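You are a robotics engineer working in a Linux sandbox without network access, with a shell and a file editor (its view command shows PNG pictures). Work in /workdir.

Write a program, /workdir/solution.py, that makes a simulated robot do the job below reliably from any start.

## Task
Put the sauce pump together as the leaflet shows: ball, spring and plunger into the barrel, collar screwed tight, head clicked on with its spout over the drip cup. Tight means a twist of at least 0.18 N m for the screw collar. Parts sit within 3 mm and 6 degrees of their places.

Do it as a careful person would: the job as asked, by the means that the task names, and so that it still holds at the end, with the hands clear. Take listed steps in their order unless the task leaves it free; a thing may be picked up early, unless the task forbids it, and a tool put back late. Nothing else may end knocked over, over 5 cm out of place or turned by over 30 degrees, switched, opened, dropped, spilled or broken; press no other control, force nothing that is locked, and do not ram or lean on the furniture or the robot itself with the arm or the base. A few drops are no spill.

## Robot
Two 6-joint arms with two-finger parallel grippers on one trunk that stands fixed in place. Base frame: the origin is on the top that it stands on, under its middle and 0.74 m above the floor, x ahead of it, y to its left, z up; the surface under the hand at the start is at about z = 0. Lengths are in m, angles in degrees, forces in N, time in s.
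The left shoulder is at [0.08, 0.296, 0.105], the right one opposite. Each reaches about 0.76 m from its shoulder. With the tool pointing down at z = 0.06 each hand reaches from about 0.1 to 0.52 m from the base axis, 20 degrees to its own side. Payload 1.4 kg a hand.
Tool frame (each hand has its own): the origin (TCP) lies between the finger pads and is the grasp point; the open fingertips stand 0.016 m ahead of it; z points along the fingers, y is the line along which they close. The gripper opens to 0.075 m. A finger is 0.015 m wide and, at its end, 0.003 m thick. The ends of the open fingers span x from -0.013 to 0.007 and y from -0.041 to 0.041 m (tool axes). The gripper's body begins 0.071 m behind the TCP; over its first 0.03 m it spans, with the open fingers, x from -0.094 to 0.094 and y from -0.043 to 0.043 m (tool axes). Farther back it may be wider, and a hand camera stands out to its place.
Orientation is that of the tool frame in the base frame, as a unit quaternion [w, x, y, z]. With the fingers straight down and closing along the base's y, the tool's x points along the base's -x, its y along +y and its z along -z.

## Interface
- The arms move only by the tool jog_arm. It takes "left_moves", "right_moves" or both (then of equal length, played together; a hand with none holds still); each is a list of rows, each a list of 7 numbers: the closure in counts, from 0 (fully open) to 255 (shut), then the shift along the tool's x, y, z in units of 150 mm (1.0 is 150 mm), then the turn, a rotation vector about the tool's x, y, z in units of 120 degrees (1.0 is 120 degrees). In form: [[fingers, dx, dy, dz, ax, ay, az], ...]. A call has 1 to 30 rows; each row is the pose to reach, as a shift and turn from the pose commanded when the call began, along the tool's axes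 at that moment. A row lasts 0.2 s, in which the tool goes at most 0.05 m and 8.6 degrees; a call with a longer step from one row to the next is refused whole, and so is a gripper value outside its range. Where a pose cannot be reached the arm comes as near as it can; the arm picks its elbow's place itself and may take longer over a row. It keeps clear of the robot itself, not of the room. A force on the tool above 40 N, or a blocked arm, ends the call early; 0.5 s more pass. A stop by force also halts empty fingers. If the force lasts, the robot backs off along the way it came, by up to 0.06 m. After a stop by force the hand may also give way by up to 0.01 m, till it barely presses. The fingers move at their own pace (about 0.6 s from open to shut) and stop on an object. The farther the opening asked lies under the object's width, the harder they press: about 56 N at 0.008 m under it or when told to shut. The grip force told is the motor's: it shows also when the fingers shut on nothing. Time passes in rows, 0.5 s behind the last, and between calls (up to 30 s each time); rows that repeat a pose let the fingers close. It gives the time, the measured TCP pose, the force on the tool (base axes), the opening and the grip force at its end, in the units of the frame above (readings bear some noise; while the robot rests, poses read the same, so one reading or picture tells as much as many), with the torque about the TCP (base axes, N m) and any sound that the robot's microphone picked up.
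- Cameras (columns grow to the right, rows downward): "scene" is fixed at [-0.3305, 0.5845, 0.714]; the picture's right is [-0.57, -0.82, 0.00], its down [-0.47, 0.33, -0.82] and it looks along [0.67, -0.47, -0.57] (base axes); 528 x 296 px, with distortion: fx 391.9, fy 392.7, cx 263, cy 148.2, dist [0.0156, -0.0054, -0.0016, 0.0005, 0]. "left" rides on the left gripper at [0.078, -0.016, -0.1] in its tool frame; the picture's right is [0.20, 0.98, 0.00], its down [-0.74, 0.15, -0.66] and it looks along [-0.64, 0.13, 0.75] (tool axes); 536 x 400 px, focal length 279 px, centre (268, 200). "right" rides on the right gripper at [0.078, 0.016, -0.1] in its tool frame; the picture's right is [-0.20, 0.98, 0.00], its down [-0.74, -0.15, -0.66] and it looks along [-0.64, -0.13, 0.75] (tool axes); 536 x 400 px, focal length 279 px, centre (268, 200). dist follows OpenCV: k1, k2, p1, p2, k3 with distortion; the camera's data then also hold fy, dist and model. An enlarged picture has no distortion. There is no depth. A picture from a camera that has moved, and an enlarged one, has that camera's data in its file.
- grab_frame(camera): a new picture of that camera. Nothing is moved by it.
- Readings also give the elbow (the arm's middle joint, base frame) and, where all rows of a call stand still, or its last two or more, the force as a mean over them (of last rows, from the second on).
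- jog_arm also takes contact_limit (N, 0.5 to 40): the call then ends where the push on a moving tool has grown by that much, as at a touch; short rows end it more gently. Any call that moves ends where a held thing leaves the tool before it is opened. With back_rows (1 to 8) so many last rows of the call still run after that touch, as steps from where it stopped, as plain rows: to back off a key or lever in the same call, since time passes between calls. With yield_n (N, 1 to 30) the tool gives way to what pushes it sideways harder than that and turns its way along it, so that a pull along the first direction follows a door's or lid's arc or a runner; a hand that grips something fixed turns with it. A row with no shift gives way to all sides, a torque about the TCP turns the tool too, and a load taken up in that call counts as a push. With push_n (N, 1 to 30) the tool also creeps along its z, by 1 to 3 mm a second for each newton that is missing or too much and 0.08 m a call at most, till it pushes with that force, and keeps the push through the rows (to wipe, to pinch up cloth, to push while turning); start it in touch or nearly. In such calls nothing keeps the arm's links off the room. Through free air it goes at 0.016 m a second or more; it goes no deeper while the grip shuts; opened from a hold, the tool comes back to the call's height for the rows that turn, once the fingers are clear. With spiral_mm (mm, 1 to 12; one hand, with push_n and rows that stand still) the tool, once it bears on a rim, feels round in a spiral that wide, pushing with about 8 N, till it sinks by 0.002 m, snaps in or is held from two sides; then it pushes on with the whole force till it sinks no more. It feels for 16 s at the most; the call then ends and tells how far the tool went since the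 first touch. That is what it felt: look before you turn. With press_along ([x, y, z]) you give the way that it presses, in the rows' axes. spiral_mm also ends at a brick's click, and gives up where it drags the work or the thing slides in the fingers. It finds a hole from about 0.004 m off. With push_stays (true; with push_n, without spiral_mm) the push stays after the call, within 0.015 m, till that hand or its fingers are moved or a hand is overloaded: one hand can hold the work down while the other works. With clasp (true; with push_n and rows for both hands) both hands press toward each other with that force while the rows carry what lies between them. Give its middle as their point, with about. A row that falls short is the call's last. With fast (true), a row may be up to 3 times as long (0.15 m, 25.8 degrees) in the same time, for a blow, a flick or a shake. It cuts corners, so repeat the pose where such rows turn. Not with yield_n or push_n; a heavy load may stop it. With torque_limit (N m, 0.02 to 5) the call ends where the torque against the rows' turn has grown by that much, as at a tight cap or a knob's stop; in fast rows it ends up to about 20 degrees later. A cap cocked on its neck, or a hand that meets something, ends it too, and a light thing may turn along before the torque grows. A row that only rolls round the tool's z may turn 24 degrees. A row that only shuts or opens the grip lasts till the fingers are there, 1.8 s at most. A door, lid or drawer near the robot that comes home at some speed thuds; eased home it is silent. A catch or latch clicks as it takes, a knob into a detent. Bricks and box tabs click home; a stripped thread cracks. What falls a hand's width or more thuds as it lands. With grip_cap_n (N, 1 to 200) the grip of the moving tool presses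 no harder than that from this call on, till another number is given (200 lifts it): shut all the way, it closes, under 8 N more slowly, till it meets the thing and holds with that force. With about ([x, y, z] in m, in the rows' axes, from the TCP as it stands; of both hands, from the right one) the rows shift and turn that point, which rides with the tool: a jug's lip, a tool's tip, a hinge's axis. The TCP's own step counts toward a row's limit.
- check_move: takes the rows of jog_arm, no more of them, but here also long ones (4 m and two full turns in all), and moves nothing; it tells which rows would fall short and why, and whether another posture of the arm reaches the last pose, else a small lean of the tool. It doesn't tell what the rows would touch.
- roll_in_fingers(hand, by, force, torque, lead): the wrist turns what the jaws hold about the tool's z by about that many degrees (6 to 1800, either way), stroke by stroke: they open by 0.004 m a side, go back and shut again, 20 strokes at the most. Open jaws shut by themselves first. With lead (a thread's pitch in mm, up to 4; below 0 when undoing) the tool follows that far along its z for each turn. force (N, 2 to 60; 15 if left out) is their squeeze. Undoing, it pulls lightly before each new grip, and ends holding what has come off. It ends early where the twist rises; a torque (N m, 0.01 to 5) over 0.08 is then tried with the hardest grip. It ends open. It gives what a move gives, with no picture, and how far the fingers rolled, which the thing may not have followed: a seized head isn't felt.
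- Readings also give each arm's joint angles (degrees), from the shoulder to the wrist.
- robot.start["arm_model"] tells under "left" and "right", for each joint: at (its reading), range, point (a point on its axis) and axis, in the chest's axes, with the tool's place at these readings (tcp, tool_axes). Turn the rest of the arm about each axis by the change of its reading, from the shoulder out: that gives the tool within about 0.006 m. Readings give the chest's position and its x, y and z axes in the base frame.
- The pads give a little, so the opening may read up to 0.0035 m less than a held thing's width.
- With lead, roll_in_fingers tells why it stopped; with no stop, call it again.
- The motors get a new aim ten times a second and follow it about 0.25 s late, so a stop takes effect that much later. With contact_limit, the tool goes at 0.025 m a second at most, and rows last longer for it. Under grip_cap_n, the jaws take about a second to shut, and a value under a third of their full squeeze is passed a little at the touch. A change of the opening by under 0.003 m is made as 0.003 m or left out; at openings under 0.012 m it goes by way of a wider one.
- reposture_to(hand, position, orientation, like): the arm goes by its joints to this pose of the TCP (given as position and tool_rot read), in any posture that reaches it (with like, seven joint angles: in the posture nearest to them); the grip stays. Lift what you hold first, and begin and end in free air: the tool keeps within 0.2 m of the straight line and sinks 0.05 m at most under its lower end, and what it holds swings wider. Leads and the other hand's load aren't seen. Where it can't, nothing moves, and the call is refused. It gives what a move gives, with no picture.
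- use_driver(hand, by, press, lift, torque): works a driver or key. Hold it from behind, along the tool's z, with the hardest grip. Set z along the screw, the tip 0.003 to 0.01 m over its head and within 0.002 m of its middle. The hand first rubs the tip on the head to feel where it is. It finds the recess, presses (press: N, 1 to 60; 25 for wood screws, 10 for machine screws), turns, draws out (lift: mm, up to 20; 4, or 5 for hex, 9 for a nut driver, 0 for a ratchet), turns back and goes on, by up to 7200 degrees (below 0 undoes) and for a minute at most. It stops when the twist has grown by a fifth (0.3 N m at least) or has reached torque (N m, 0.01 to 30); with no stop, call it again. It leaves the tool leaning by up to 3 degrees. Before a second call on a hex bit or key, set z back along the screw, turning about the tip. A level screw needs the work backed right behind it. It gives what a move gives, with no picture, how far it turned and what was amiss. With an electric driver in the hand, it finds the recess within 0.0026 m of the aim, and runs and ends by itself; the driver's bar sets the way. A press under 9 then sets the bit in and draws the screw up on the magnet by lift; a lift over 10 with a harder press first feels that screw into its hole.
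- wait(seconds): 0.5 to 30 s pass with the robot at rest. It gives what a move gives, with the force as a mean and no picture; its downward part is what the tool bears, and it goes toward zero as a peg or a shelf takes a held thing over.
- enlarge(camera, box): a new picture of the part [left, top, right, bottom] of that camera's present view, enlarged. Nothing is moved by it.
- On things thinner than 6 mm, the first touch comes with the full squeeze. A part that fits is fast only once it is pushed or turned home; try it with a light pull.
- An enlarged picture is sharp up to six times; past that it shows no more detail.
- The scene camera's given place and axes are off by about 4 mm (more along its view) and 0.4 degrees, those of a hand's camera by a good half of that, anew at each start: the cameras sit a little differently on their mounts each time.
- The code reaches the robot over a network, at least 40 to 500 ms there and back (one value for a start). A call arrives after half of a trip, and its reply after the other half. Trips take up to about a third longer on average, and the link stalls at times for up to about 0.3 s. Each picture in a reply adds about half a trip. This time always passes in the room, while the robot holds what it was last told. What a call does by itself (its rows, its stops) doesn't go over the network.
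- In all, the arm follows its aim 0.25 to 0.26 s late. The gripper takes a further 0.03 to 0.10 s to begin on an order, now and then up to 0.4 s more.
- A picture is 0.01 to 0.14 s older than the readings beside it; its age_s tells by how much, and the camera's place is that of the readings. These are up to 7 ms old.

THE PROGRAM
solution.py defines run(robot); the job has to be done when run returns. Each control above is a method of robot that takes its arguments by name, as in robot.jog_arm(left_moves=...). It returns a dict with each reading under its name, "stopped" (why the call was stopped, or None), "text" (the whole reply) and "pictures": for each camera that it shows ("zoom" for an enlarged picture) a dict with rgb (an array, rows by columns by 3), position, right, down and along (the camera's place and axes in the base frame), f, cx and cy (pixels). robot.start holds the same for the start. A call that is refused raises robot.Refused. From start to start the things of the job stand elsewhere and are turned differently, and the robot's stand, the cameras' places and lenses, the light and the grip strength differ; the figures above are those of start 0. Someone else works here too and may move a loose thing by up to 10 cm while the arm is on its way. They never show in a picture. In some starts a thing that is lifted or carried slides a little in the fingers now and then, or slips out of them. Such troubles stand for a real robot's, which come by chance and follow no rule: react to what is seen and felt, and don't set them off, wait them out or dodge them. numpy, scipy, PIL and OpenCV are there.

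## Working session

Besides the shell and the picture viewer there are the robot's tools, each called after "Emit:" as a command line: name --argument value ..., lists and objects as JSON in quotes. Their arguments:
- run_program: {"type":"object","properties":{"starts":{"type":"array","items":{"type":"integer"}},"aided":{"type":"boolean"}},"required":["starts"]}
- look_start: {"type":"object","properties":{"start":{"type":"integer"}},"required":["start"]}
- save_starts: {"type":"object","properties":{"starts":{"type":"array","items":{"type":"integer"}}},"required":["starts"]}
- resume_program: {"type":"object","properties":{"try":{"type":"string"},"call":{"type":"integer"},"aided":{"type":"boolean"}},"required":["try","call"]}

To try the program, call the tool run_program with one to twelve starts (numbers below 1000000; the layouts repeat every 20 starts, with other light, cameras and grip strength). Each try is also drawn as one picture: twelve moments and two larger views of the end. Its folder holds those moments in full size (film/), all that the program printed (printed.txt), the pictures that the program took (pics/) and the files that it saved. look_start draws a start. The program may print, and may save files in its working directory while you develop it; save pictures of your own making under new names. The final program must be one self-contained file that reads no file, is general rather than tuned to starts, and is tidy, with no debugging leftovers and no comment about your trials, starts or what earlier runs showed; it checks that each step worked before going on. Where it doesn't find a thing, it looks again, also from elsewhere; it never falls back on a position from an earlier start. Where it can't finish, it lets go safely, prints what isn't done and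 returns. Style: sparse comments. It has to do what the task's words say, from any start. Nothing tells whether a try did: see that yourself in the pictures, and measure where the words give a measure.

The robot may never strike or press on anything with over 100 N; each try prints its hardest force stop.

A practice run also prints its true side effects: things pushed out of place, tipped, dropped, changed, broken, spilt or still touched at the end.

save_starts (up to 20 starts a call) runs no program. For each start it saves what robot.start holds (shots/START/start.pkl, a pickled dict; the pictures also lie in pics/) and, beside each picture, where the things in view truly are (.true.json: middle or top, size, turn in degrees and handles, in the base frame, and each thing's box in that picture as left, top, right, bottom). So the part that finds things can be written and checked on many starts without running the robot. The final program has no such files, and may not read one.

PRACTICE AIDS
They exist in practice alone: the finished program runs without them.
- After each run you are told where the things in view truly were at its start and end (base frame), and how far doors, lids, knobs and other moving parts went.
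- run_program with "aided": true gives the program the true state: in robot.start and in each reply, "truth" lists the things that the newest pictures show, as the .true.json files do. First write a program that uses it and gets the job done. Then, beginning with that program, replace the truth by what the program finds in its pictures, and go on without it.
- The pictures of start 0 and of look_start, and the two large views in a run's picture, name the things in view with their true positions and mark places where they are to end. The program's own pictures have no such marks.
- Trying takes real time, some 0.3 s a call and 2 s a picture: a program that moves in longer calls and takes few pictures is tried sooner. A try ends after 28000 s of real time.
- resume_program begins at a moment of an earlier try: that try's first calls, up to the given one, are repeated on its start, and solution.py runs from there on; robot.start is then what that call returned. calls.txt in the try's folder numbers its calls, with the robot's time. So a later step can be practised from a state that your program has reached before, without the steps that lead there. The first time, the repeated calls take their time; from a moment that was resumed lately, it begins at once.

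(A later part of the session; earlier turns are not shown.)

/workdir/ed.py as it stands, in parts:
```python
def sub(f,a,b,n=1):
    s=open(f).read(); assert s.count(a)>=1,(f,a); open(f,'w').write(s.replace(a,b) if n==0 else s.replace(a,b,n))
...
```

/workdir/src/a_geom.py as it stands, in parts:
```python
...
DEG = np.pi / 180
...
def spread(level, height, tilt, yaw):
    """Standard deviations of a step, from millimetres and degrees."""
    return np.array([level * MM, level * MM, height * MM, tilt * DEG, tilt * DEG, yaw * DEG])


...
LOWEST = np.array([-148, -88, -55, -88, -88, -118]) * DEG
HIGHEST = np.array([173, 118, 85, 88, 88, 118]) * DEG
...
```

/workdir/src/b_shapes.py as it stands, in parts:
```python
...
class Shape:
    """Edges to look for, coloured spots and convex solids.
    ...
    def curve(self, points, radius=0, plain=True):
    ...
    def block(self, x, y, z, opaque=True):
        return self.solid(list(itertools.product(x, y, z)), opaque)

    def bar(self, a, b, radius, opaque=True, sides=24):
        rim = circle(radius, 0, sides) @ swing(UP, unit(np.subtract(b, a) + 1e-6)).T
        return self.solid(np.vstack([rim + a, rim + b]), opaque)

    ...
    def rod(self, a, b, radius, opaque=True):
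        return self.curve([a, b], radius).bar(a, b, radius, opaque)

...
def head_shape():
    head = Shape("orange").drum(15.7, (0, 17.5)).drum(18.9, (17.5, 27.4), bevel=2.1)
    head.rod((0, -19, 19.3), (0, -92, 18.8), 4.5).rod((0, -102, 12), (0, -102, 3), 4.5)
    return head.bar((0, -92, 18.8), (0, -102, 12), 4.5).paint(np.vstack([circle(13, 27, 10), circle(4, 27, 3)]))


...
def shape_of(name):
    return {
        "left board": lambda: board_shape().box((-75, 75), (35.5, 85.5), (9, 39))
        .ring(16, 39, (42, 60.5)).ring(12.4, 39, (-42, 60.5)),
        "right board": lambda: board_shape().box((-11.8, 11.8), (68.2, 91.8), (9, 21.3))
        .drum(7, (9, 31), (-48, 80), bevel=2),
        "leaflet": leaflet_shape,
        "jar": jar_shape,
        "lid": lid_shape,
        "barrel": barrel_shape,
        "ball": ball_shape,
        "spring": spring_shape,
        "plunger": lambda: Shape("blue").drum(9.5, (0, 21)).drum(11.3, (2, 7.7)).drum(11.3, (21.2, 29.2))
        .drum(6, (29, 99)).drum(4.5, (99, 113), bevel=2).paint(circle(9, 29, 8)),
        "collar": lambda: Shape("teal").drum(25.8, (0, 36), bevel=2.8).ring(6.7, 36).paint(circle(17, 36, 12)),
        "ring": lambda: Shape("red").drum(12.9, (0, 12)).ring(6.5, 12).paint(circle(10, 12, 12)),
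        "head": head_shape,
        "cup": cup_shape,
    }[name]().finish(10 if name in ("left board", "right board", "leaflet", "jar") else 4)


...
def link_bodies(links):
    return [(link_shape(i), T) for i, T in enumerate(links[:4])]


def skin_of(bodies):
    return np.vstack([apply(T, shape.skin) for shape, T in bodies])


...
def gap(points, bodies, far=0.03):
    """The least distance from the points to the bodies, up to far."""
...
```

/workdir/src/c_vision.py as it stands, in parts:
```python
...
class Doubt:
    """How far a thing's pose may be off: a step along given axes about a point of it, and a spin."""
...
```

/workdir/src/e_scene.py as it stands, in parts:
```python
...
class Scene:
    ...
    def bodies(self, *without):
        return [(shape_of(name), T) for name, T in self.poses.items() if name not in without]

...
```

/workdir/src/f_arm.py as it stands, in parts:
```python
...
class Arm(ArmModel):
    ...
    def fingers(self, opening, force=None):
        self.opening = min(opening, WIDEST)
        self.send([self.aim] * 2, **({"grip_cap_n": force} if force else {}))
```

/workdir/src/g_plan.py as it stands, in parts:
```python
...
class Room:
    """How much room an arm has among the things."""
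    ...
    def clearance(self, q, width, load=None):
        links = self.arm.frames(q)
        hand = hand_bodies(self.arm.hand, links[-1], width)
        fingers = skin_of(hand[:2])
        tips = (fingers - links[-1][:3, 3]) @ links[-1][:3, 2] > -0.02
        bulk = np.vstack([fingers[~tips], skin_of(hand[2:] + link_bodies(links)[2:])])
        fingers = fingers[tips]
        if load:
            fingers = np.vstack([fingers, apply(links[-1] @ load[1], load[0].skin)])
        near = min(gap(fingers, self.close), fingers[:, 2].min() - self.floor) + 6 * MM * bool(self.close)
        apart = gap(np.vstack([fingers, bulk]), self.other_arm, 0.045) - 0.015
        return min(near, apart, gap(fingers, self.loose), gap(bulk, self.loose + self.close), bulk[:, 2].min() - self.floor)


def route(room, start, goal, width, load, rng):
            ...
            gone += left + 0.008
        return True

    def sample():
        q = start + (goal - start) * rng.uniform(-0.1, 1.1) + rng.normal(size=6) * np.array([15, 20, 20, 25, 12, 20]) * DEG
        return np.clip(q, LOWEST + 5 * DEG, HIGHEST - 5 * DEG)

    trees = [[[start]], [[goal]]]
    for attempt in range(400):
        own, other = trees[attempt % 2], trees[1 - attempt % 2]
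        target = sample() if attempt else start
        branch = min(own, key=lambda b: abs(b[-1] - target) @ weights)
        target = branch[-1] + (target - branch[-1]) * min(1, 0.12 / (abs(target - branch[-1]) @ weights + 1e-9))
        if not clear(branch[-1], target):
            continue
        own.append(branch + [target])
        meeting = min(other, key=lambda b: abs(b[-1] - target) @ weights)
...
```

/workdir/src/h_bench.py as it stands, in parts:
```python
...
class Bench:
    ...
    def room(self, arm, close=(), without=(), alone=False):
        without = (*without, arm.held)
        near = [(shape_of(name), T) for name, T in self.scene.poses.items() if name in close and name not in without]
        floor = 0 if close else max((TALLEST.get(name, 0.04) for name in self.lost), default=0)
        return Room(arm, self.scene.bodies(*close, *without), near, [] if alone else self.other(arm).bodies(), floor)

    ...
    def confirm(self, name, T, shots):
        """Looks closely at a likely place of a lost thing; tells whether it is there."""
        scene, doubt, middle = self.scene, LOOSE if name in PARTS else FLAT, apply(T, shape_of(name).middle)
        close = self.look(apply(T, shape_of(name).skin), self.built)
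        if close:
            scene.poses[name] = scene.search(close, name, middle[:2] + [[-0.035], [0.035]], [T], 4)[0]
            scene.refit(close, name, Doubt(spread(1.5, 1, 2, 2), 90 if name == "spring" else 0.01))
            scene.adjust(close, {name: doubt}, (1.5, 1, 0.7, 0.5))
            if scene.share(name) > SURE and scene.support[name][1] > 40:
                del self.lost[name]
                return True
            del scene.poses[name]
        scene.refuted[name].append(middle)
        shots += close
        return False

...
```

```bash
cd /workdir && cat src/e_scene.py; cat ed.py st.py mv.py; ls runs | tail -30
```

```text
# ---------------------------------------------------------------- the things on the bench

BOARDS = ("left board", "right board")
PARTS = ("lid", "barrel", "ball", "spring", "plunger", "collar", "ring", "head", "cup")
RESTS = {"barrel": ("left board", (42, 60.5, 9.5), 0.05), "plunger": ("left board", (-42, 60.5, 21), 0.05),
         "ball": ("right board", (0, 80, 20), 0.4)}
BENCH = np.array([[0.08, -0.52], [0.54, 0.52]])
LOOSE = Doubt(spread(3, 2.5, 5, 5))
FLAT = Doubt(spread(3, 0.1, 0.05, 3))
ADRIFT = Doubt(spread(8, 0.1, 0.05, 3))
LEVEL = np.eye(6)[[0, 1, 5]]


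def turns(step, span=360):
    return [rz(a * DEG) for a in range(0, span, step)]


def leaning(tilt, step, span=360):
    return [R @ ry(tilt * DEG) for R in turns(step, span)]


UPRIGHT = [np.eye(3)]
ATTITUDES = {
    "left board": [rz(a * DEG) for a in range(-120, -59, 6)],
    "right board": [rz(a * DEG) for a in range(-120, -59, 6)],
    "leaflet": [rz(a * DEG) for a in range(-105, -74, 3)],
    "jar": turns(6),
    "lid": turns(10, 90) + [R @ S for R in leaning(9, 45) for S in turns(15, 90)],
    "barrel": UPRIGHT + leaning(21, 30) + leaning(88, 8),
    "ball": UPRIGHT,
    "spring": UPRIGHT + leaning(90, 20, 180),
    "plunger": UPRIGHT + leaning(93, 10),
    "collar": UPRIGHT + leaning(17, 45) + leaning(90, 20),
    "ring": UPRIGHT + leaning(30, 45) + leaning(90, 45, 180),
    "head": turns(10) + [R @ ry(side * 90 * DEG) for R in turns(12) for side in (1, -1)],
    "cup": UPRIGHT + leaning(22, 45) + leaning(100, 20),
}


def area_round(T, reach):
    return np.clip(T[:2, 3] + [[-reach], [reach]], *BENCH)


def within(area, point):
    return bool(((area[0] <= point[:2]) & (point[:2] <= area[1])).all())


def snap(samples, shape, T, doubt, reaches):
    """Fits one thing to the nearest edges; returns its pose and the share of its edges that are there."""
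    prior, moved = doubt.knowledge(shape, T), np.zeros(6)
    for reach in reaches:
        matches = [Match(image, edges, T, reach * MM) for image, edges in samples if len(edges) > 3]
        step, _ = robust_step(prior, moved, [(np.arange(6), match.slopes(T[:3, 3]), match) for match in matches])
        T, moved = twisted(T, step), moved + step
    good, seen = sum((match.tally for match in matches), np.zeros(2))
    return T, good / (seen + 8)


class Scene:
    """The poses of the things, and the fitting that keeps them up to date."""

    def __init__(self):
        self.poses, self.support, self.refuted = {}, {}, defaultdict(list)
        self.rng = np.random.default_rng(0)

    def bodies(self, *without):
        return [(shape_of(name), T) for name, T in self.poses.items() if name not in without]

    def share(self, name):
        """The share of the thing's edges that its last fit found."""
        good, seen = self.support[name]
        return good / (seen + 5)

    def relief(self, name):
        """A function that gives the height of what the thing could lie on."""
        heights, corner = np.zeros((700, 400), np.float32), np.array([-0.1, -0.7])
        ground = [(solid, self.poses[other]) for other in (*BOARDS, "jar", "lid") if other in self.poses
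                  for solid in shape_of(other).solids if solid.opaque and name in PARTS and other != name]
        for points in sorted((apply(T, solid.corners) for solid, T in ground), key=lambda points: points[:, 2].max()):
            hull = cv2.convexHull(((points[:, :2] - corner) / 0.002).round().astype(np.int32))
            cv2.fillConvexPoly(heights, hull, float(points[:, 2].max()))

        def height(points):
            cells = np.clip(((points[..., :2] - corner) / 0.002).round().astype(int), 0, (399, 699))
            return heights[cells[..., 1], cells[..., 0]]
        return height

    @staticmethod
    def resting(name, R, places, relief):
        """The poses in which the thing, turned by R, rests with its middle over the places."""
        shape = shape_of(name)
        points = shape.skin @ R.T
        points = points[points[:, 2] < points[:, 2].min() + 9 * MM]
        points = points[np.argsort(points[:, 2])][::1 + len(points) // 40]
        places = places - (R @ shape.middle)[:2]
        heights = (relief(places[:, None] + points[:, :2]) - points[:, 2]).max(1)
        return pose(np.broadcast_to(R, (len(places), 3, 3)), np.c_[places, heights])

    def fits_in(self, name, T):
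        return name not in PARTS or gap(apply(T, shape_of(name).skin), self.bodies(name), 0.005) > -4 * MM

    def polish(self, images, name, T, doubt, blurs, count=200):
        """The likeliest pose near T."""
        shape = shape_of(name)
        step = climb(lambda steps, blur: likeness(images, shape, doubt.moved(shape, T, steps), blur, 100),
                     doubt.deviation, np.array(blurs) * MM, self.rng, count)
        return doubt.moved(shape, T, step)

    def samples(self, images, name, T):
        """Each image with the edge samples that it should show of the thing at T."""
        bodies = self.bodies(name) + [(shape_of(name), T)]
        return [(image, image.visible_edges(shape_of(name), T, bodies)) for image in images]

    def best_fit(self, shape, T, doubt, samples, tries):
        """The best of many poses round T, and its share; samples is a function of the pose."""
        visible = [(image, edges[:130].astype(np.float32)) for image, edges in samples(T)]

        def merit(steps, blur):
            poses = doubt.moved(shape, T, steps)
            return sum(image.evidence(shape, poses, blur, edges)[0] * len(edges) for image, edges in visible) / 300

        steps, starts = self.rng.normal(size=(2500, 7)) * doubt.deviation * 1.3, [np.zeros(7)]
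        steps = steps[np.argsort(-merit(steps, 1.5 * MM))]
        marks = doubt.moved(shape, T, steps)[:, :3] @ np.c_[shape.edges[:8, :3], np.ones(8)].T
        while len(steps) and len(starts) <= tries:
            starts.append(steps[0] + climb(lambda more, blur: merit(steps[0] + more, blur), doubt.deviation / 3,
                                           np.array([1.5, 1, 0.7]) * MM, self.rng, 150))
            apart = abs(marks - marks[0]).max((1, 2)) > 3 * MM
            steps, marks = steps[apart], marks[apart]
        found = [snap(samples(P), shape, P, doubt, (1.5, 1, 0.7, 0.5)) for P in doubt.moved(shape, T, np.array(starts))]
        tolls = 0.002 * ((starts / doubt.deviation)[:, :6] ** 2).sum(1)
        return found[np.argmax([share for _, share in found] - tolls)]

    def refit(self, shots, name, doubt):
        """Fits a thing afresh round its believed pose; returns the share of its edges found."""
        samples = partial(self.samples, [image for shot in shots for image in shot.images], name)
        self.poses[name], share = self.best_fit(shape_of(name), self.poses[name], doubt, samples, 8)
        return share

    def register(self, shot, names):
        """Moves the shot's camera so that the things meet their edges."""
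        image, view = shot.images[0], Shape()
        for name in names:
            T = self.poses[name]
            edges = image.visible_edges(shape_of(name), T, self.bodies())
            view.edges = np.vstack([view.edges, np.c_[apply(T, edges[:, :3]), edges[:, 3:6] @ T[:3, :3].T, edges[:, 6:]]])
        if len(view.edges) > 40:
            view.edges, view.middle, view.radius = self.rng.permutation(view.edges), view.edges[:, :3].mean(0), 0.3
            doubt = Doubt(spread(2.5, 2.5, 1, 1), pivot=shot.camera[:3, 3])
            T, _ = self.best_fit(view, np.eye(4), doubt, lambda _: [(image, view.edges)], 4)
            shot.camera = inv(T) @ shot.camera

    def candidates(self, images, name, area, count):
        """The likeliest resting poses within the area, well apart from each other."""
        shape, relief = shape_of(name), self.relief(name)
        step = np.clip(shape.radius / 7, 4 * MM, 12 * MM)
        places = np.stack(np.meshgrid(*(np.arange(*ends, step) for ends in np.transpose(area))), -1).reshape(-1, 2)
        poses = np.vstack([self.resting(name, R, places, relief) for R in ATTITUDES[name]])
        merit = np.concatenate([likeness(images, shape, part, 1.2 * step, 16)
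                                for part in np.array_split(poses, 1 + len(poses) // 8000)])
        poses = poses[np.argsort(-merit)[:4000]]
        poses = poses[np.argsort(-likeness(images, shape, poses, step, 100))]
        found = []
        marks = poses[:, :3, :3] @ shape.corners[::5].T + poses[:, :3, 3:]
        marks = np.c_[marks.min(2), marks.max(2), poses[:, :3, 1 if name in ("jar", "head") else 2] * 0.02]
        while len(poses) and len(found) < count:
            if self.fits_in(name, poses[0]):
                found.append(poses[0])
            apart = abs(marks - marks[0]).max(1) > 2.2 * step
            poses, marks = poses[apart], marks[apart]
        return found

    def search(self, shots, name, area=BENCH, hints=(), count=8):
        """The likeliest poses of the thing in the area, best first. The hints and its own rest get a head start."""
        shape, wide = shape_of(name), [shot.images[0] for shot in shots]
        images = [image for shot in shots for image in shot.images]
        doubt = Doubt(spread(3, 2.5, 6, 5), 90 if name == "spring" else 0.01) if name in PARTS else ADRIFT
        starts = [(self.polish(wide, name, T, doubt, (5, 4, 3, 2, 2, 1.5)), 0) for T in self.candidates(wide, name, area, count)]
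        starts += [(T, 0.05) for T in hints if within(area, apply(T, shape.middle))]
        if name in RESTS:
            board, place, bonus = RESTS[name]
            rest = self.poses[board] @ pose(p=np.array(place) * MM)
            starts += [(rest, bonus)] * within(area, rest[:3, 3])
        found = []
        for start, bonus in starts:
            T, share = snap(self.samples(images, name, start), shape, start, doubt, (3, 2, 1.5, 1))
            doubts = sum(norm(apply(T, shape.middle) - point) < 0.02 for point in self.refuted[name])
            found.append((share + likeness(wide, shape, T[None], 1.5 * MM, 400)[0] + bonus - 0.15 * doubts, T))
        return [T for _, T in sorted(found, key=lambda item: -item[0])]

    def adjust(self, shots, free, reaches, fixed=(), learn=False):
        """Fits the free things (name: doubt), the shots and the arms' errors to the edges in the pictures."""
        arms = list({shot.arm.hand: shot.arm for shot in shots}.values())
        sizes = [len(arm.errors) for arm in arms] + [6] * (len(shots) + len(free))
        ends = np.cumsum(sizes)
        slot = {key: np.arange(end - size, end) for key, size, end in zip([*arms, *shots, *free], sizes, ends)}
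        prior = np.zeros((ends[-1], ends[-1]))
        for key, at in slot.items():
            prior[np.ix_(at, at)] = (free[key].knowledge(shape_of(key), self.poses[key]) if key in free
                                     else key.knowledge)
        moved = np.zeros(ends[-1])
        for shot in shots:
            shot.residue = between(shot.arm.true_camera(shot.reading, shot.q), shot.camera)
            moved[slot[shot]], moved[slot[shot.arm]] = shot.residue, shot.arm.errors - shot.arm.expected
        names, samples = [*free, *fixed], {}
        for round_, reach in enumerate(np.array(reaches) * MM):
            terms, tally = [], {name: np.zeros(2) for name in names}
            for shot in shots:
                chain = shot.arm.sensitivity(shot.reading, shot.q)
                for image, name in itertools.product(shot.images, names):
                    T = self.poses[name]
                    if round_ % 3 == 0:
                        samples[image, name] = image.visible_edges(shape_of(name), T, self.bodies())
                    if len(samples[image, name]) > 3:
                        match = Match(image, samples[image, name], T, reach)
                        J = -match.slopes(shot.camera[:3, 3])
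                        J, at = np.c_[J @ chain, J], np.r_[slot[shot.arm], slot[shot]]
                        if name in free:
                            J, at = np.c_[J, match.slopes(T[:3, 3])], np.r_[at, slot[name]]
                        terms.append((at, J, match))
                        tally[name] += match.tally
            step, H = robust_step(prior, moved, terms)
            moved += step
            for arm in arms:
                arm.errors = arm.errors + step[slot[arm]]
            for shot in shots:
                shot.residue = moved[slot[shot]]
                shot.place()
            for name in free:
                self.poses[name] = twisted(self.poses[name], step[slot[name]])
        self.support.update(tally)
        for arm in arms:
            arm.refresh()
            if learn:
                arm.expected, arm.knowledge = arm.errors, inv(inv(H)[np.ix_(slot[arm], slot[arm])])

    def find_board(self, shots, name):
        """Finds a board together with the gross errors of the wrist that looks at it."""
        arm, images, shape = shots[0].arm, [shot.images[0] for shot in shots], shape_of(name)
        gross = [9, 10, 11, 18]
        effects = {shot: arm.sensitivity(shot.reading, shot.q)[:, gross].T for shot in shots}
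        area = [(0.18, 0.06), (0.42, 0.42)] if name == "left board" else [(0.18, -0.38), (0.42, 0.03)]
        found = []
        for T in self.candidates(images, name, area, 3):
            def merit(steps, blur):
                def seen_from(image):
                    camera = image.shot.camera
                    return camera @ inv(twisted(camera, steps[:, 3:] @ effects[image.shot])) @ boards

                boards = twisted(T, steps[:, :3] @ LEVEL)
                return likeness(images, shape, seen_from, blur, 120)

            deviation = np.r_[0.015, 0.015, 4 * DEG, arm.DOUBT[gross] * 1.2]
            step = climb(merit, deviation, np.array([20, 16, 14, 12, 10, 8, 7, 6, 5, 4, 4]) * MM, self.rng, 600)
            found.append((merit(step[None], 4 * MM)[0], twisted(T, step[:3] @ LEVEL), step[3:]))
        _, self.poses[name], arm.errors[gross] = max(found, key=lambda item: item[0])
        for shot in shots:
            shot.place()
        self.adjust(shots, {name: ADRIFT}, (6, 4, 3, 2, 1.5))

    def join(self, left, right):
        """Brings what the right arm sees into line with what the left arm sees."""
        pivot = pose(p=right[0].arm.first_place)

        def merit(steps, blur):
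            moves = twisted(pivot, steps @ LEVEL) @ inv(pivot)
            views = [(right, "jar", inv(moves)), (right, "left board", inv(moves)), (left, "right board", moves)]
            return sum(likeness([shot.images[0] for shot in shots], shape_of(name), move @ self.poses[name], blur, 150)
                       for shots, name, move in views)

        step = climb(merit, np.array([0.008, 0.008, 1.2 * DEG]), np.array([8, 7, 6, 5, 4, 3, 3]) * MM, self.rng) @ LEVEL
        right[0].arm.errors[16:] += step
        self.poses["right board"] = twisted(pivot, step) @ inv(pivot) @ self.poses["right board"]
        for shot in right:
            shot.place()

    def calibrate(self, shots):
        """Finds the boards, the jar and the leaflet, and the errors of both arms."""
        left, right = ([shot for shot in shots if shot.arm.hand == hand] for hand in SIDE)
        for own in (left, right):
            own[0].arm.fit_mount(own)
            for shot in own:
                shot.place()
            own[0].arm.fit_grey(own)
            self.find_board(own, own[0].arm.hand + " board")
        self.poses["jar"] = self.search(left, "jar", [(0.15, -0.15), (0.4, 0.2)])[0]
        self.adjust(left, {"left board": FLAT, "jar": FLAT}, (4, 3, 2, 1.5))
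        self.join(left, right)
        self.adjust(shots, dict.fromkeys(self.poses, FLAT), (4, 3, 2, 1.5, 1, 1))
        self.poses["leaflet"] = self.search(left, "leaflet", [(0.46, 0.1), (0.66, 0.5)], count=14)[0]


def sub(f,a,b,n=1):
    s=open(f).read(); assert s.count(a)>=1,(f,a); open(f,'w').write(s.replace(a,b) if n==0 else s.replace(a,b,n))
def cut(f,a,b,new):
    s=open(f).read(); i=s.index(a); j=s.index(b,i+1) if b else len(s); open(f,'w').write(s[:i]+new+s[j:])
import sys,glob,re
# compact story of runs: st.py RUNGLOB [from] [to]
for d in sorted(glob.glob(f'runs/{sys.argv[1]}')):
    a=int(sys.argv[2]) if len(sys.argv)>2 else 0; b=int(sys.argv[3]) if len(sys.argv)>3 else 99999; out=[]
    for l in open(d+'/log.txt'):
        m=re.match(r'\[(\d+)\] (.*)',l)
        if not m or not a<=int(m[1])<=b: continue
        n,s=m[1],re.sub(r' +',' ',m[2]).replace('array','').replace("'",'')
        if s.startswith('< confirm'):
            v=[float(x) for x in re.findall(r'-?\d+\.?\d*(?:e-?\d+)?',s.split(',',1)[1])]; ok='True' in s
            e=sum((v[i]-v[i+3]*1000)**2 for i in range(3))**.5 if len(v)>5 else -1
            out.append(f"{n}:{'+' if ok else '-'}{s.split()[2]}~{e:.0f}")
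        elif s.startswith('< grasp'): out.append(f"{n}:G{s.split('(')[1][0]}{s.split()[-1][:-1]}")
        elif s.startswith('< lower'): out.append(f"L{s.split('(')[1].split(',')[0]}")
        elif s.startswith('< check'): out.append('C'+'/'.join('%.0f'%float(x) for x in s.split('(([')[1].split(']')[0].split(',')) if '((' in s else 'Clost')
        elif s.startswith('!!'):
            t='!'+s.split(' ',3)[-1]
            if not out or not out[-1].endswith(t): out.append(n+t)
        elif s.startswith('====='): out.append(f"={s.split()[1]}|")
        elif s.startswith(('> find','> set_down','> settle','> screw')): out.append(n+':'+s[2:].strip())
        elif 'heard' in s: out.append('♪'+s.split('heard: ')[1].strip('}'))
        elif 'Traceback' in s: out.append('CRASH')
    print(d[5:],' '.join(out),'\n')
import sys,glob,re
f=sorted(glob.glob(f'runs/{sys.argv[1]}*/log.txt'),key=len)[0]; a,b=int(sys.argv[2]),int(sys.argv[3]); o=[]
for l in open(f):
    m=re.match(r'\[(\d+)\] (.*)',l)
    if not m or not a<=int(m[1])<=b: continue
    s=re.sub(r'\. ',' ',re.sub(r'\[ ','[',re.sub(' +',' ',m[2]))).replace(' ]',']').replace('.]',']')
    if re.match(r'[lr] \d+ at',s): o.append(m[1]+' '+re.sub(r' M \[.*?\]| at| g \d+|; the comm.*','',s))
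    elif s.startswith(' miss'): o[-1]+=' m'+s[6:].split(']')[0]+']'
    elif s[0] in '<!': o.append(m[1]+' '+s[:110])
print('\n'.join(o))
010_start12
011_start11
011_start13
011_start2
012_start11
012_start12
012_start9
013_start11
013_start12
013_start9
014_start9
015_start9
016_start9
017_start9
018_start9
019_start9
020_start0
020_start12
020_start13
020_start2
020_start3
020_start9
021_start1
021_start10
021_start11
021_start4
021_start5
021_start6
021_start7
021_start8
```

```bash
cd /workdir && mkdir -p bak && cp -r src bak/src_021 && cat > e1.py <<'EOF'
from ed import *
# head: the spout counts double, and a berth round it
sub('src/b_shapes.py','''    head.rod((0, -19, 19.3), (0, -92, 18.8), 4.5).rod((0, -102, 12), (0, -102, 3), 4.5)
    return head.bar(''','''    spout = [(0, -19, 19.3), (0, -92, 18.8)]
    head.rod(*spout, 4.5).curve(spout, 4.5).rod((0, -102, 12), (0, -102, 3), 4.5)
    return head.bar(''')
sub('src/b_shapes.py','''        "cup": cup_shape,
''','''        "cup": cup_shape,
        "berth of the spout": lambda: Shape().block((-15, 15), (-117, -19), (4, 33)).block((-15, 15), (-117, -87), (-7, 4)),
''')
sub('src/h_bench.py','''        return Room(arm, self.scene.bodies(*close, *without), near,''','''        berth = [(shape_of("berth of the spout"), self.scene.poses["head"])] if "head" in self.built else []
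        return Room(arm, self.scene.bodies(*close, *without) + berth, near,''')
sub('src/h_bench.py','''Doubt(spread(1.5, 1, 2, 2), 90 if name == "spring" else 0.01))''','''Doubt(spread(1.5, 1, 2, 2), 90 if name in ("spring", "head") else 0.01))''')
# the arm itself
sub('src/g_plan.py','''        bulk = np.vstack([fingers[~tips], skin_of(hand[2:] + link_bodies(links)[2:])])
''','''        palm, limbs = skin_of(hand[2:]), link_bodies(links)
        bulk = np.vstack([fingers[~tips], palm, skin_of(limbs[2:])])
''')
sub('src/g_plan.py','''        apart = gap(np.vstack([fingers, bulk]), self.other_arm, 0.045) - 0.015
''','''        apart = min(gap(np.vstack([fingers, bulk]), self.other_arm, 0.045) - 0.015, gap(palm, limbs[:2], 0.038) - 0.008)
''')
sub('src/g_plan.py','''        q = start + (goal - start) * rng.uniform(-0.1, 1.1) + rng.normal(size=6) * np.array([15, 20, 20, 25, 12, 20]) * DEG
        return np.clip(q, LOWEST + 5 * DEG, HIGHEST - 5 * DEG)
''','''        scatter = rng.normal(size=6) * np.array([15, 20, 20, 25, 12, 20]) * DEG * rng.choice([0.3, 1, 1.6])
        q = start + (goal - start) * np.clip(rng.uniform(-0.3, 1.3), 0, 1) + scatter
        return np.clip(q, LOWEST + 2 * DEG, HIGHEST - 2 * DEG)
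''')
sub('src/g_plan.py','range(400)','range(1500)')
EOF
python3 e1.py; cat dev.py | head -60; ls runs/021_start11 | head -30; python3 st.py '021_*'
```

```text
import os; os.environ['OPENBLAS_NUM_THREADS']='1'
import build,pickle,glob,time,sys
exec(compile(build.source(),'sol','exec'))
np.set_printoptions(precision=2,suppress=True,linewidth=170)
NAMES={'sauce pump jar':'jar','square pump lid':'lid','pump barrel':'barrel','valve ball':'ball','pump spring':'spring','pump plunger':'plunger','portion ring':'ring','drip cup':'cup','screw collar':'collar','spout head':'head','left pump board':'left board','right pump board':'right board','sauce pump leaflet':'leaflet'}
def load(run):
    run=glob.glob(f'/workdir/runs/{run}')[0]; log=pickle.load(open(run+'/log.pkl','rb'))
    ids=sorted({os.path.basename(f).split('_')[0] for f in glob.glob(run+'/pics/*.png')},key=int)
    for i,(n,a,r) in zip(ids,[x for x in log if x[2]['pictures']]):
        for c,p in r['pictures'].items(): p['rgb']=cv2.imread(f'{run}/pics/{i}_{c}.png')[...,::-1].copy(); p['id']=int(i)
    return log
def truths(log):
    t={}
    for n,a,r in log:
        for x in r.get('truth',[]):
            if x['name'] in NAMES: t[NAMES[x['name']]]=x
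    return t
def survey_shots(k):
    log=load(f'00[67]_start{k}'); arms={h:ArmModel(h,log[0][2]) for h in SIDE}; shots={h:[] for h in SIDE}
    for i,(n,a,r) in enumerate(log):
        if 'left_position' in r:
            for A in arms.values(): A.read(r)
        for h in SIDE:
            if h in r['pictures']: shots[h].append(Shot(arms[h],arms['left' if h=='right' else 'right'],r['pictures'][h]))
    return arms,shots,truths(log)
def offby(scene,name,t):
    T=scene.poses[name]; c=apply(T,shape_of(name).middle)
    return (c-t[name]['centre'])*1000, np.degrees(lean(T))-t[name]['tilt']
def draw(image,scene,names=None,scale=1,poses=None):
    im=cv2.resize(image.rgb[...,::-1],None,fx=scale,fy=scale,interpolation=cv2.INTER_CUBIC); poses=poses or scene.poses
    for n in names or poses:
        e=image.visible_edges(shape_of(n),poses[n],[(shape_of(k),T) for k,T in poses.items()])
        for u in (image.project(outline(e,poses[n],image.shot.camera[:3,3])[0])+.5)*scale-.5: cv2.circle(im,(int(u[0]*8),int(u[1]*8)),6,(0,255,0),-1,cv2.LINE_AA,3)
    return im[::-1,::-1].copy()
def show(ims,cols=4,scale=1):
    ims=list(ims)
    while len(ims)%cols: ims.append(np.zeros_like(ims[0]))
    cv2.imwrite('/workdir/v/a.png',cv2.resize(np.vstack([np.hstack(ims[i:i+cols]) for i in range(0,len(ims),cols)]),None,fx=scale,fy=scale,interpolation=cv2.INTER_AREA))
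def run_shots(run):
    log=load(run); arms={h:ArmModel(h,log[0][2]) for h in SIDE}; shots=[]; last={}
    for i,(n,a,r) in enumerate(log):
        if 'left_position' in r:
            for A in arms.values(): A.read(r)
        for c,p in r['pictures'].items():
            h=a.get('camera',c)
            if h not in SIDE: continue
            if c=='zoom' and h in last and norm(last[h].reading[:3,3]-p['position'])<3e-4: last[h].images.append(Image(last[h],p)); last[h].images[-1].id=p['id']
            elif c!='zoom': last[h]=Shot(arms[h],arms['left' if h=='right' else 'right'],p); last[h].images[0].id=p['id']; shots.append(last[h])
    return arms,shots,log
def plot(series,size=(900,150),lines=True,label=''):
    """series: list of (x,y,colours)"""
    W,H=size; im=np.full((H,W,3),255,np.uint8); X=np.concatenate([s[0] for s in series]); Y=np.concatenate([s[1] for s in series])
    x0,x1,y0,y1=X.min(),X.max()+1e-9,Y.min(),Y.max()+1e-9; f=lambda x,y:(int(40+(x-x0)/(x1-x0)*(W-50)),int(H-14-(y-y0)/(y1-y0)*(H-20)))
    def ticks(a,b,n):
        s=10**np.floor(np.log10((b-a)/n)); s*=[m for m in(1,2,5,10) if (b-a)/(s*m)<=n][0]; return np.arange(np.ceil(a/s)*s,b,s)
    for y in ticks(y0,y1,6): cv2.line(im,f(x0,y),f(x1,y),(215,)*3); cv2.putText(im,'%.3g'%round(y,6),(0,f(x0,y)[1]+3),0,.35,(0,0,0))
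    for x in ticks(x0,x1,W//70): cv2.line(im,f(x,y0),f(x,y1),(215,)*3); cv2.putText(im,'%.3g'%round(x,6),(f(x,y0)[0]-8,H-2),0,.35,(0,0,0))
    for x,y,c in series:
        P=[f(a,b) for a,b in zip(x,y)]
        if lines: cv2.polylines(im,[np.array(P)],False,(150,)*3 if isinstance(c,list) else c)
calls.txt
film
film.png
fit0046.jpg
fit0053.jpg
fit0059.jpg
fit0064.jpg
fit0078.jpg
fit0087.jpg
fit0100.jpg
fit0109.jpg
fit0125.jpg
fit0130.jpg
fit0145.jpg
fit0155.jpg
fit0188.jpg
fit0194.jpg
fit0208.jpg
fit0217.jpg
fit0232.jpg
fit0237.jpg
fit0251.jpg
fit0260.jpg
fit0284.jpg
fit0289.jpg
fit0304.jpg
fit0314.jpg
fit0335.jpg
fit0340.jpg
fit0354.jpg
021_start1 46:+barrel~3 53:+spring~5 59:+ball~4 =survey| 70:Gr20 L0.6 C0/0/0/0 =lid| 115:Gl52 L5.2 C1/-0/0/0 =barrel| 180:Gr20 L117.4 ♪thud C0/-0/0/0 =ball| 223:Gr90 224!the right arm was stopped: stopped in row 7 (right hand): the held thing left the tool; the commanded pose is now the measured one 225:find spring 234:+spring~3 245:Gr90 L104.1 L79.8 C4/2/1/0 =spring| 313:Gl38 L-0.8 C1/-1/0/0 =plunger| 364:Gr38 L9.1 C0/9/0/0 409:screw C1/-0/0/0 =collar| 506:Gr32 L4.0 C1/-0/1/0 =ring| 555:Gr32 L8.5 ♪snap C0/-1/0/0 =head| 603:Gr5 604:set_down 625!the fingers do not hold the cup 626:find cup 636:+cup~2 647:Gr38 L-0.4 C2/0/0/0 =cup| 

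021_start10 46:+barrel~2 53:+spring~3 60:+ball~4 =survey| 71:Gl12 L2.6 C1/2/2/1 =lid| 126:Gl38 L3.9 C1/-0/0/0 =barrel| 189:Gl20 L113.7 ♪thud C1/-1/0/0 =ball| 229:Gl20 L74.2 C0/-0/0/0 =spring| 276:Gl32 L-0.3 C0/-1/0/0 =plunger| 327:Gr45 L8.0 C1/9/0/0 386:screw C2/-0/0/0 =collar| 480:Gl32 L6.5 C0/-1/2/0 =ring| 530:Gl32 L10.2 ♪snap C2/-1/0/0 =head| 579:Gr38 L2.3 C2/0/2/0 =cup| 

021_start11 46:+barrel~2 53:+spring~5 59:+ball~5 =survey| 71:Gl12 L-0.4 C0/0/0/0 =lid| 137:Gl32 L0.8 C1/-0/0/0 =barrel| 201:Gr26 L115.5 ♪thud C0/-0/0/0 =ball| 244:Gl32 L73.7 C0/1/0/0 =spring| 296:Gl32 L0.1 C0/-1/0/0 =plunger| 347:Gr38 L9.9 C1/9/0/0 392:screw C1/0/0/0 =collar| 488:Gr38 L7.4 C1/-1/1/0 =ring| 538:Gr5 539:set_down 561:Gr38 L10.2 ♪snap C0/-0/0/0 =head| 610:Gl38 L-0.9 C1/-0/1/0 =cup| 

021_start4 46:+barrel~1 52:+spring~4 58:+ball~4 =survey| 70:Gl12 L-2.0 C3/-2/0/0 =lid| 124:Gr32 L2.6 C1/-0/0/0 =barrel| 187:Gr20 L117.0 ♪thud C0/-0/0/0 =ball| 239:Gr98 L74.1 C1/-1/0/0 =spring| 291:Gl32 L-0.4 C1/-2/0/0 =plunger| 342:Gr38 L8.6 C2/9/0/0 387:screw C2/-0/0/0 =collar| 486:Gr32 L4.3 C0/-0/2/0 =ring| 537:Gr32 L9.6 ♪snap C0/-0/1/0 =head| 591!the cup is not where it was 591:find cup 601:+cup~3 611:Gr45 L0.6 C2/1/1/0 =cup| 

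021_start5 46:+barrel~2 53:+spring~3 59:+ball~3 =survey| 71:Gl12 L-0.0 C1/-0/0/0 =lid| 116:Gl60 L1.7 C1/-0/0/0 =barrel| 179:Gr20 L116.5 ♪thud C0/-0/0/0 =ball| 221:Gr26 L74.8 C1/-0/0/0 =spring| 272:Gl32 L-0.5 C0/-1/0/0 =plunger| 323:Gl38 L8.4 C0/9/0/0 369:screw C1/-0/0/0 =collar| 458!the ring is not where it was 458:find ring 468:+ring~1 478:Gr32 L5.8 C1/-1/2/0 =ring| 529:Gr5 530!the right arm was stopped: stopped in row 7 (right hand): the held thing left the tool; the commanded pose is now the measured one 531:find head 542:-head~54 550:+head~58 561:Gl32 569!the head has shifted in the fingers 570:set_down 581:find head 595:+head~4 607:Gr5 608:set_down 631:Gl38 L9.3 ♪snap C0/-0/1/0 =head| 681:Gr38 682!no clear way for the right arm 683:set_down 694:find cup 709:+cup~1 719:Gl38 720!no clear way for the left arm 721:set_down 731:find cup 746:+cup~2 756:Gl38 L0.4 C2/-0/1/0 =cup| 

021_start6 46:+barrel~1 53:+spring~3 59:+ball~4 =survey| 71:Gl20 L0.3 C0/0/0/0 =lid| 114:Gl70 L59.9 C1/0/1/0 =barrel| 164:Gr26 L115.8 ♪thud C0/0/0/0 =ball| 206:Gr32 L74.4 C1/-0/0/0 =spring| 257:Gl32 L-0.6 C0/-1/0/0 =plunger| 309:Gr38 L8.9 C1/9/0/0 354:screw C1/-0/0/0 =collar| 453:Gr38 L5.6 C1/-0/2/0 =ring| 502:Gr38 L9.7 ♪snap C0/-1/1/0 =head| 550:Gl52 L-1.3 C1/-0/1/0 =cup| 

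021_start7 46:+barrel~3 53:+spring~4 59:+ball~2 =survey| 70:Gr12 L0.1 C1/0/0/0 =lid| 116:Gl32 L1.9 C1/-0/0/0 =barrel| 180:Gr20 L116.1 ♪thud C1/-0/0/0 =ball| 224:Gr26 L72.4 C1/-1/0/0 =spring| 274:Gl32 L-0.4 C1/-0/0/0 =plunger| 325:Gr38 L9.8 C0/9/0/0 371:screw C1/1/0/0 =collar| 467:Gr32 L6.6 C1/-1/2/0 =ring| 516:Gr38 L8.0 ♪snap C1/-1/0/0 =head| 574:Gl38 L-0.1 C1/0/0/0 =cup| 

021_start8 46:+barrel~3 53:+spring~2 59:+ball~3 =survey| 71:Gr12 L1.1 C1/1/0/0 =lid| 129:Gl60 L100.9 L101.7 L97.8 L101.0 228!the barrel does not go in 229:set_down 240:find barrel 255:+barrel~1 266:Gr45 L1.3 C0/-0/0/0 =barrel| 330:Gr20 L117.0 ♪thud C0/-0/0/0 =ball| 373:Gr26 L74.9 C1/-1/1/0 =spring| 424:Gr45 L-0.2 C0/-1/0/0 =plunger| 475:Gr38 L9.2 C1/8/0/0 520:screw C2/-0/0/0 =collar| 617:Gr32 L3.4 C1/-0/2/0 =ring| 666:Gr32 L9.9 ♪snap C2/0/0/0 =head| 728:Gl52 L4.0 L4.3 L3.8 L4.3 841!the cup does not go in 842:set_down 852:find cup 867:+cup~2 878:Gl52 L-0.7 C2/0/1/0 =cup| 
```

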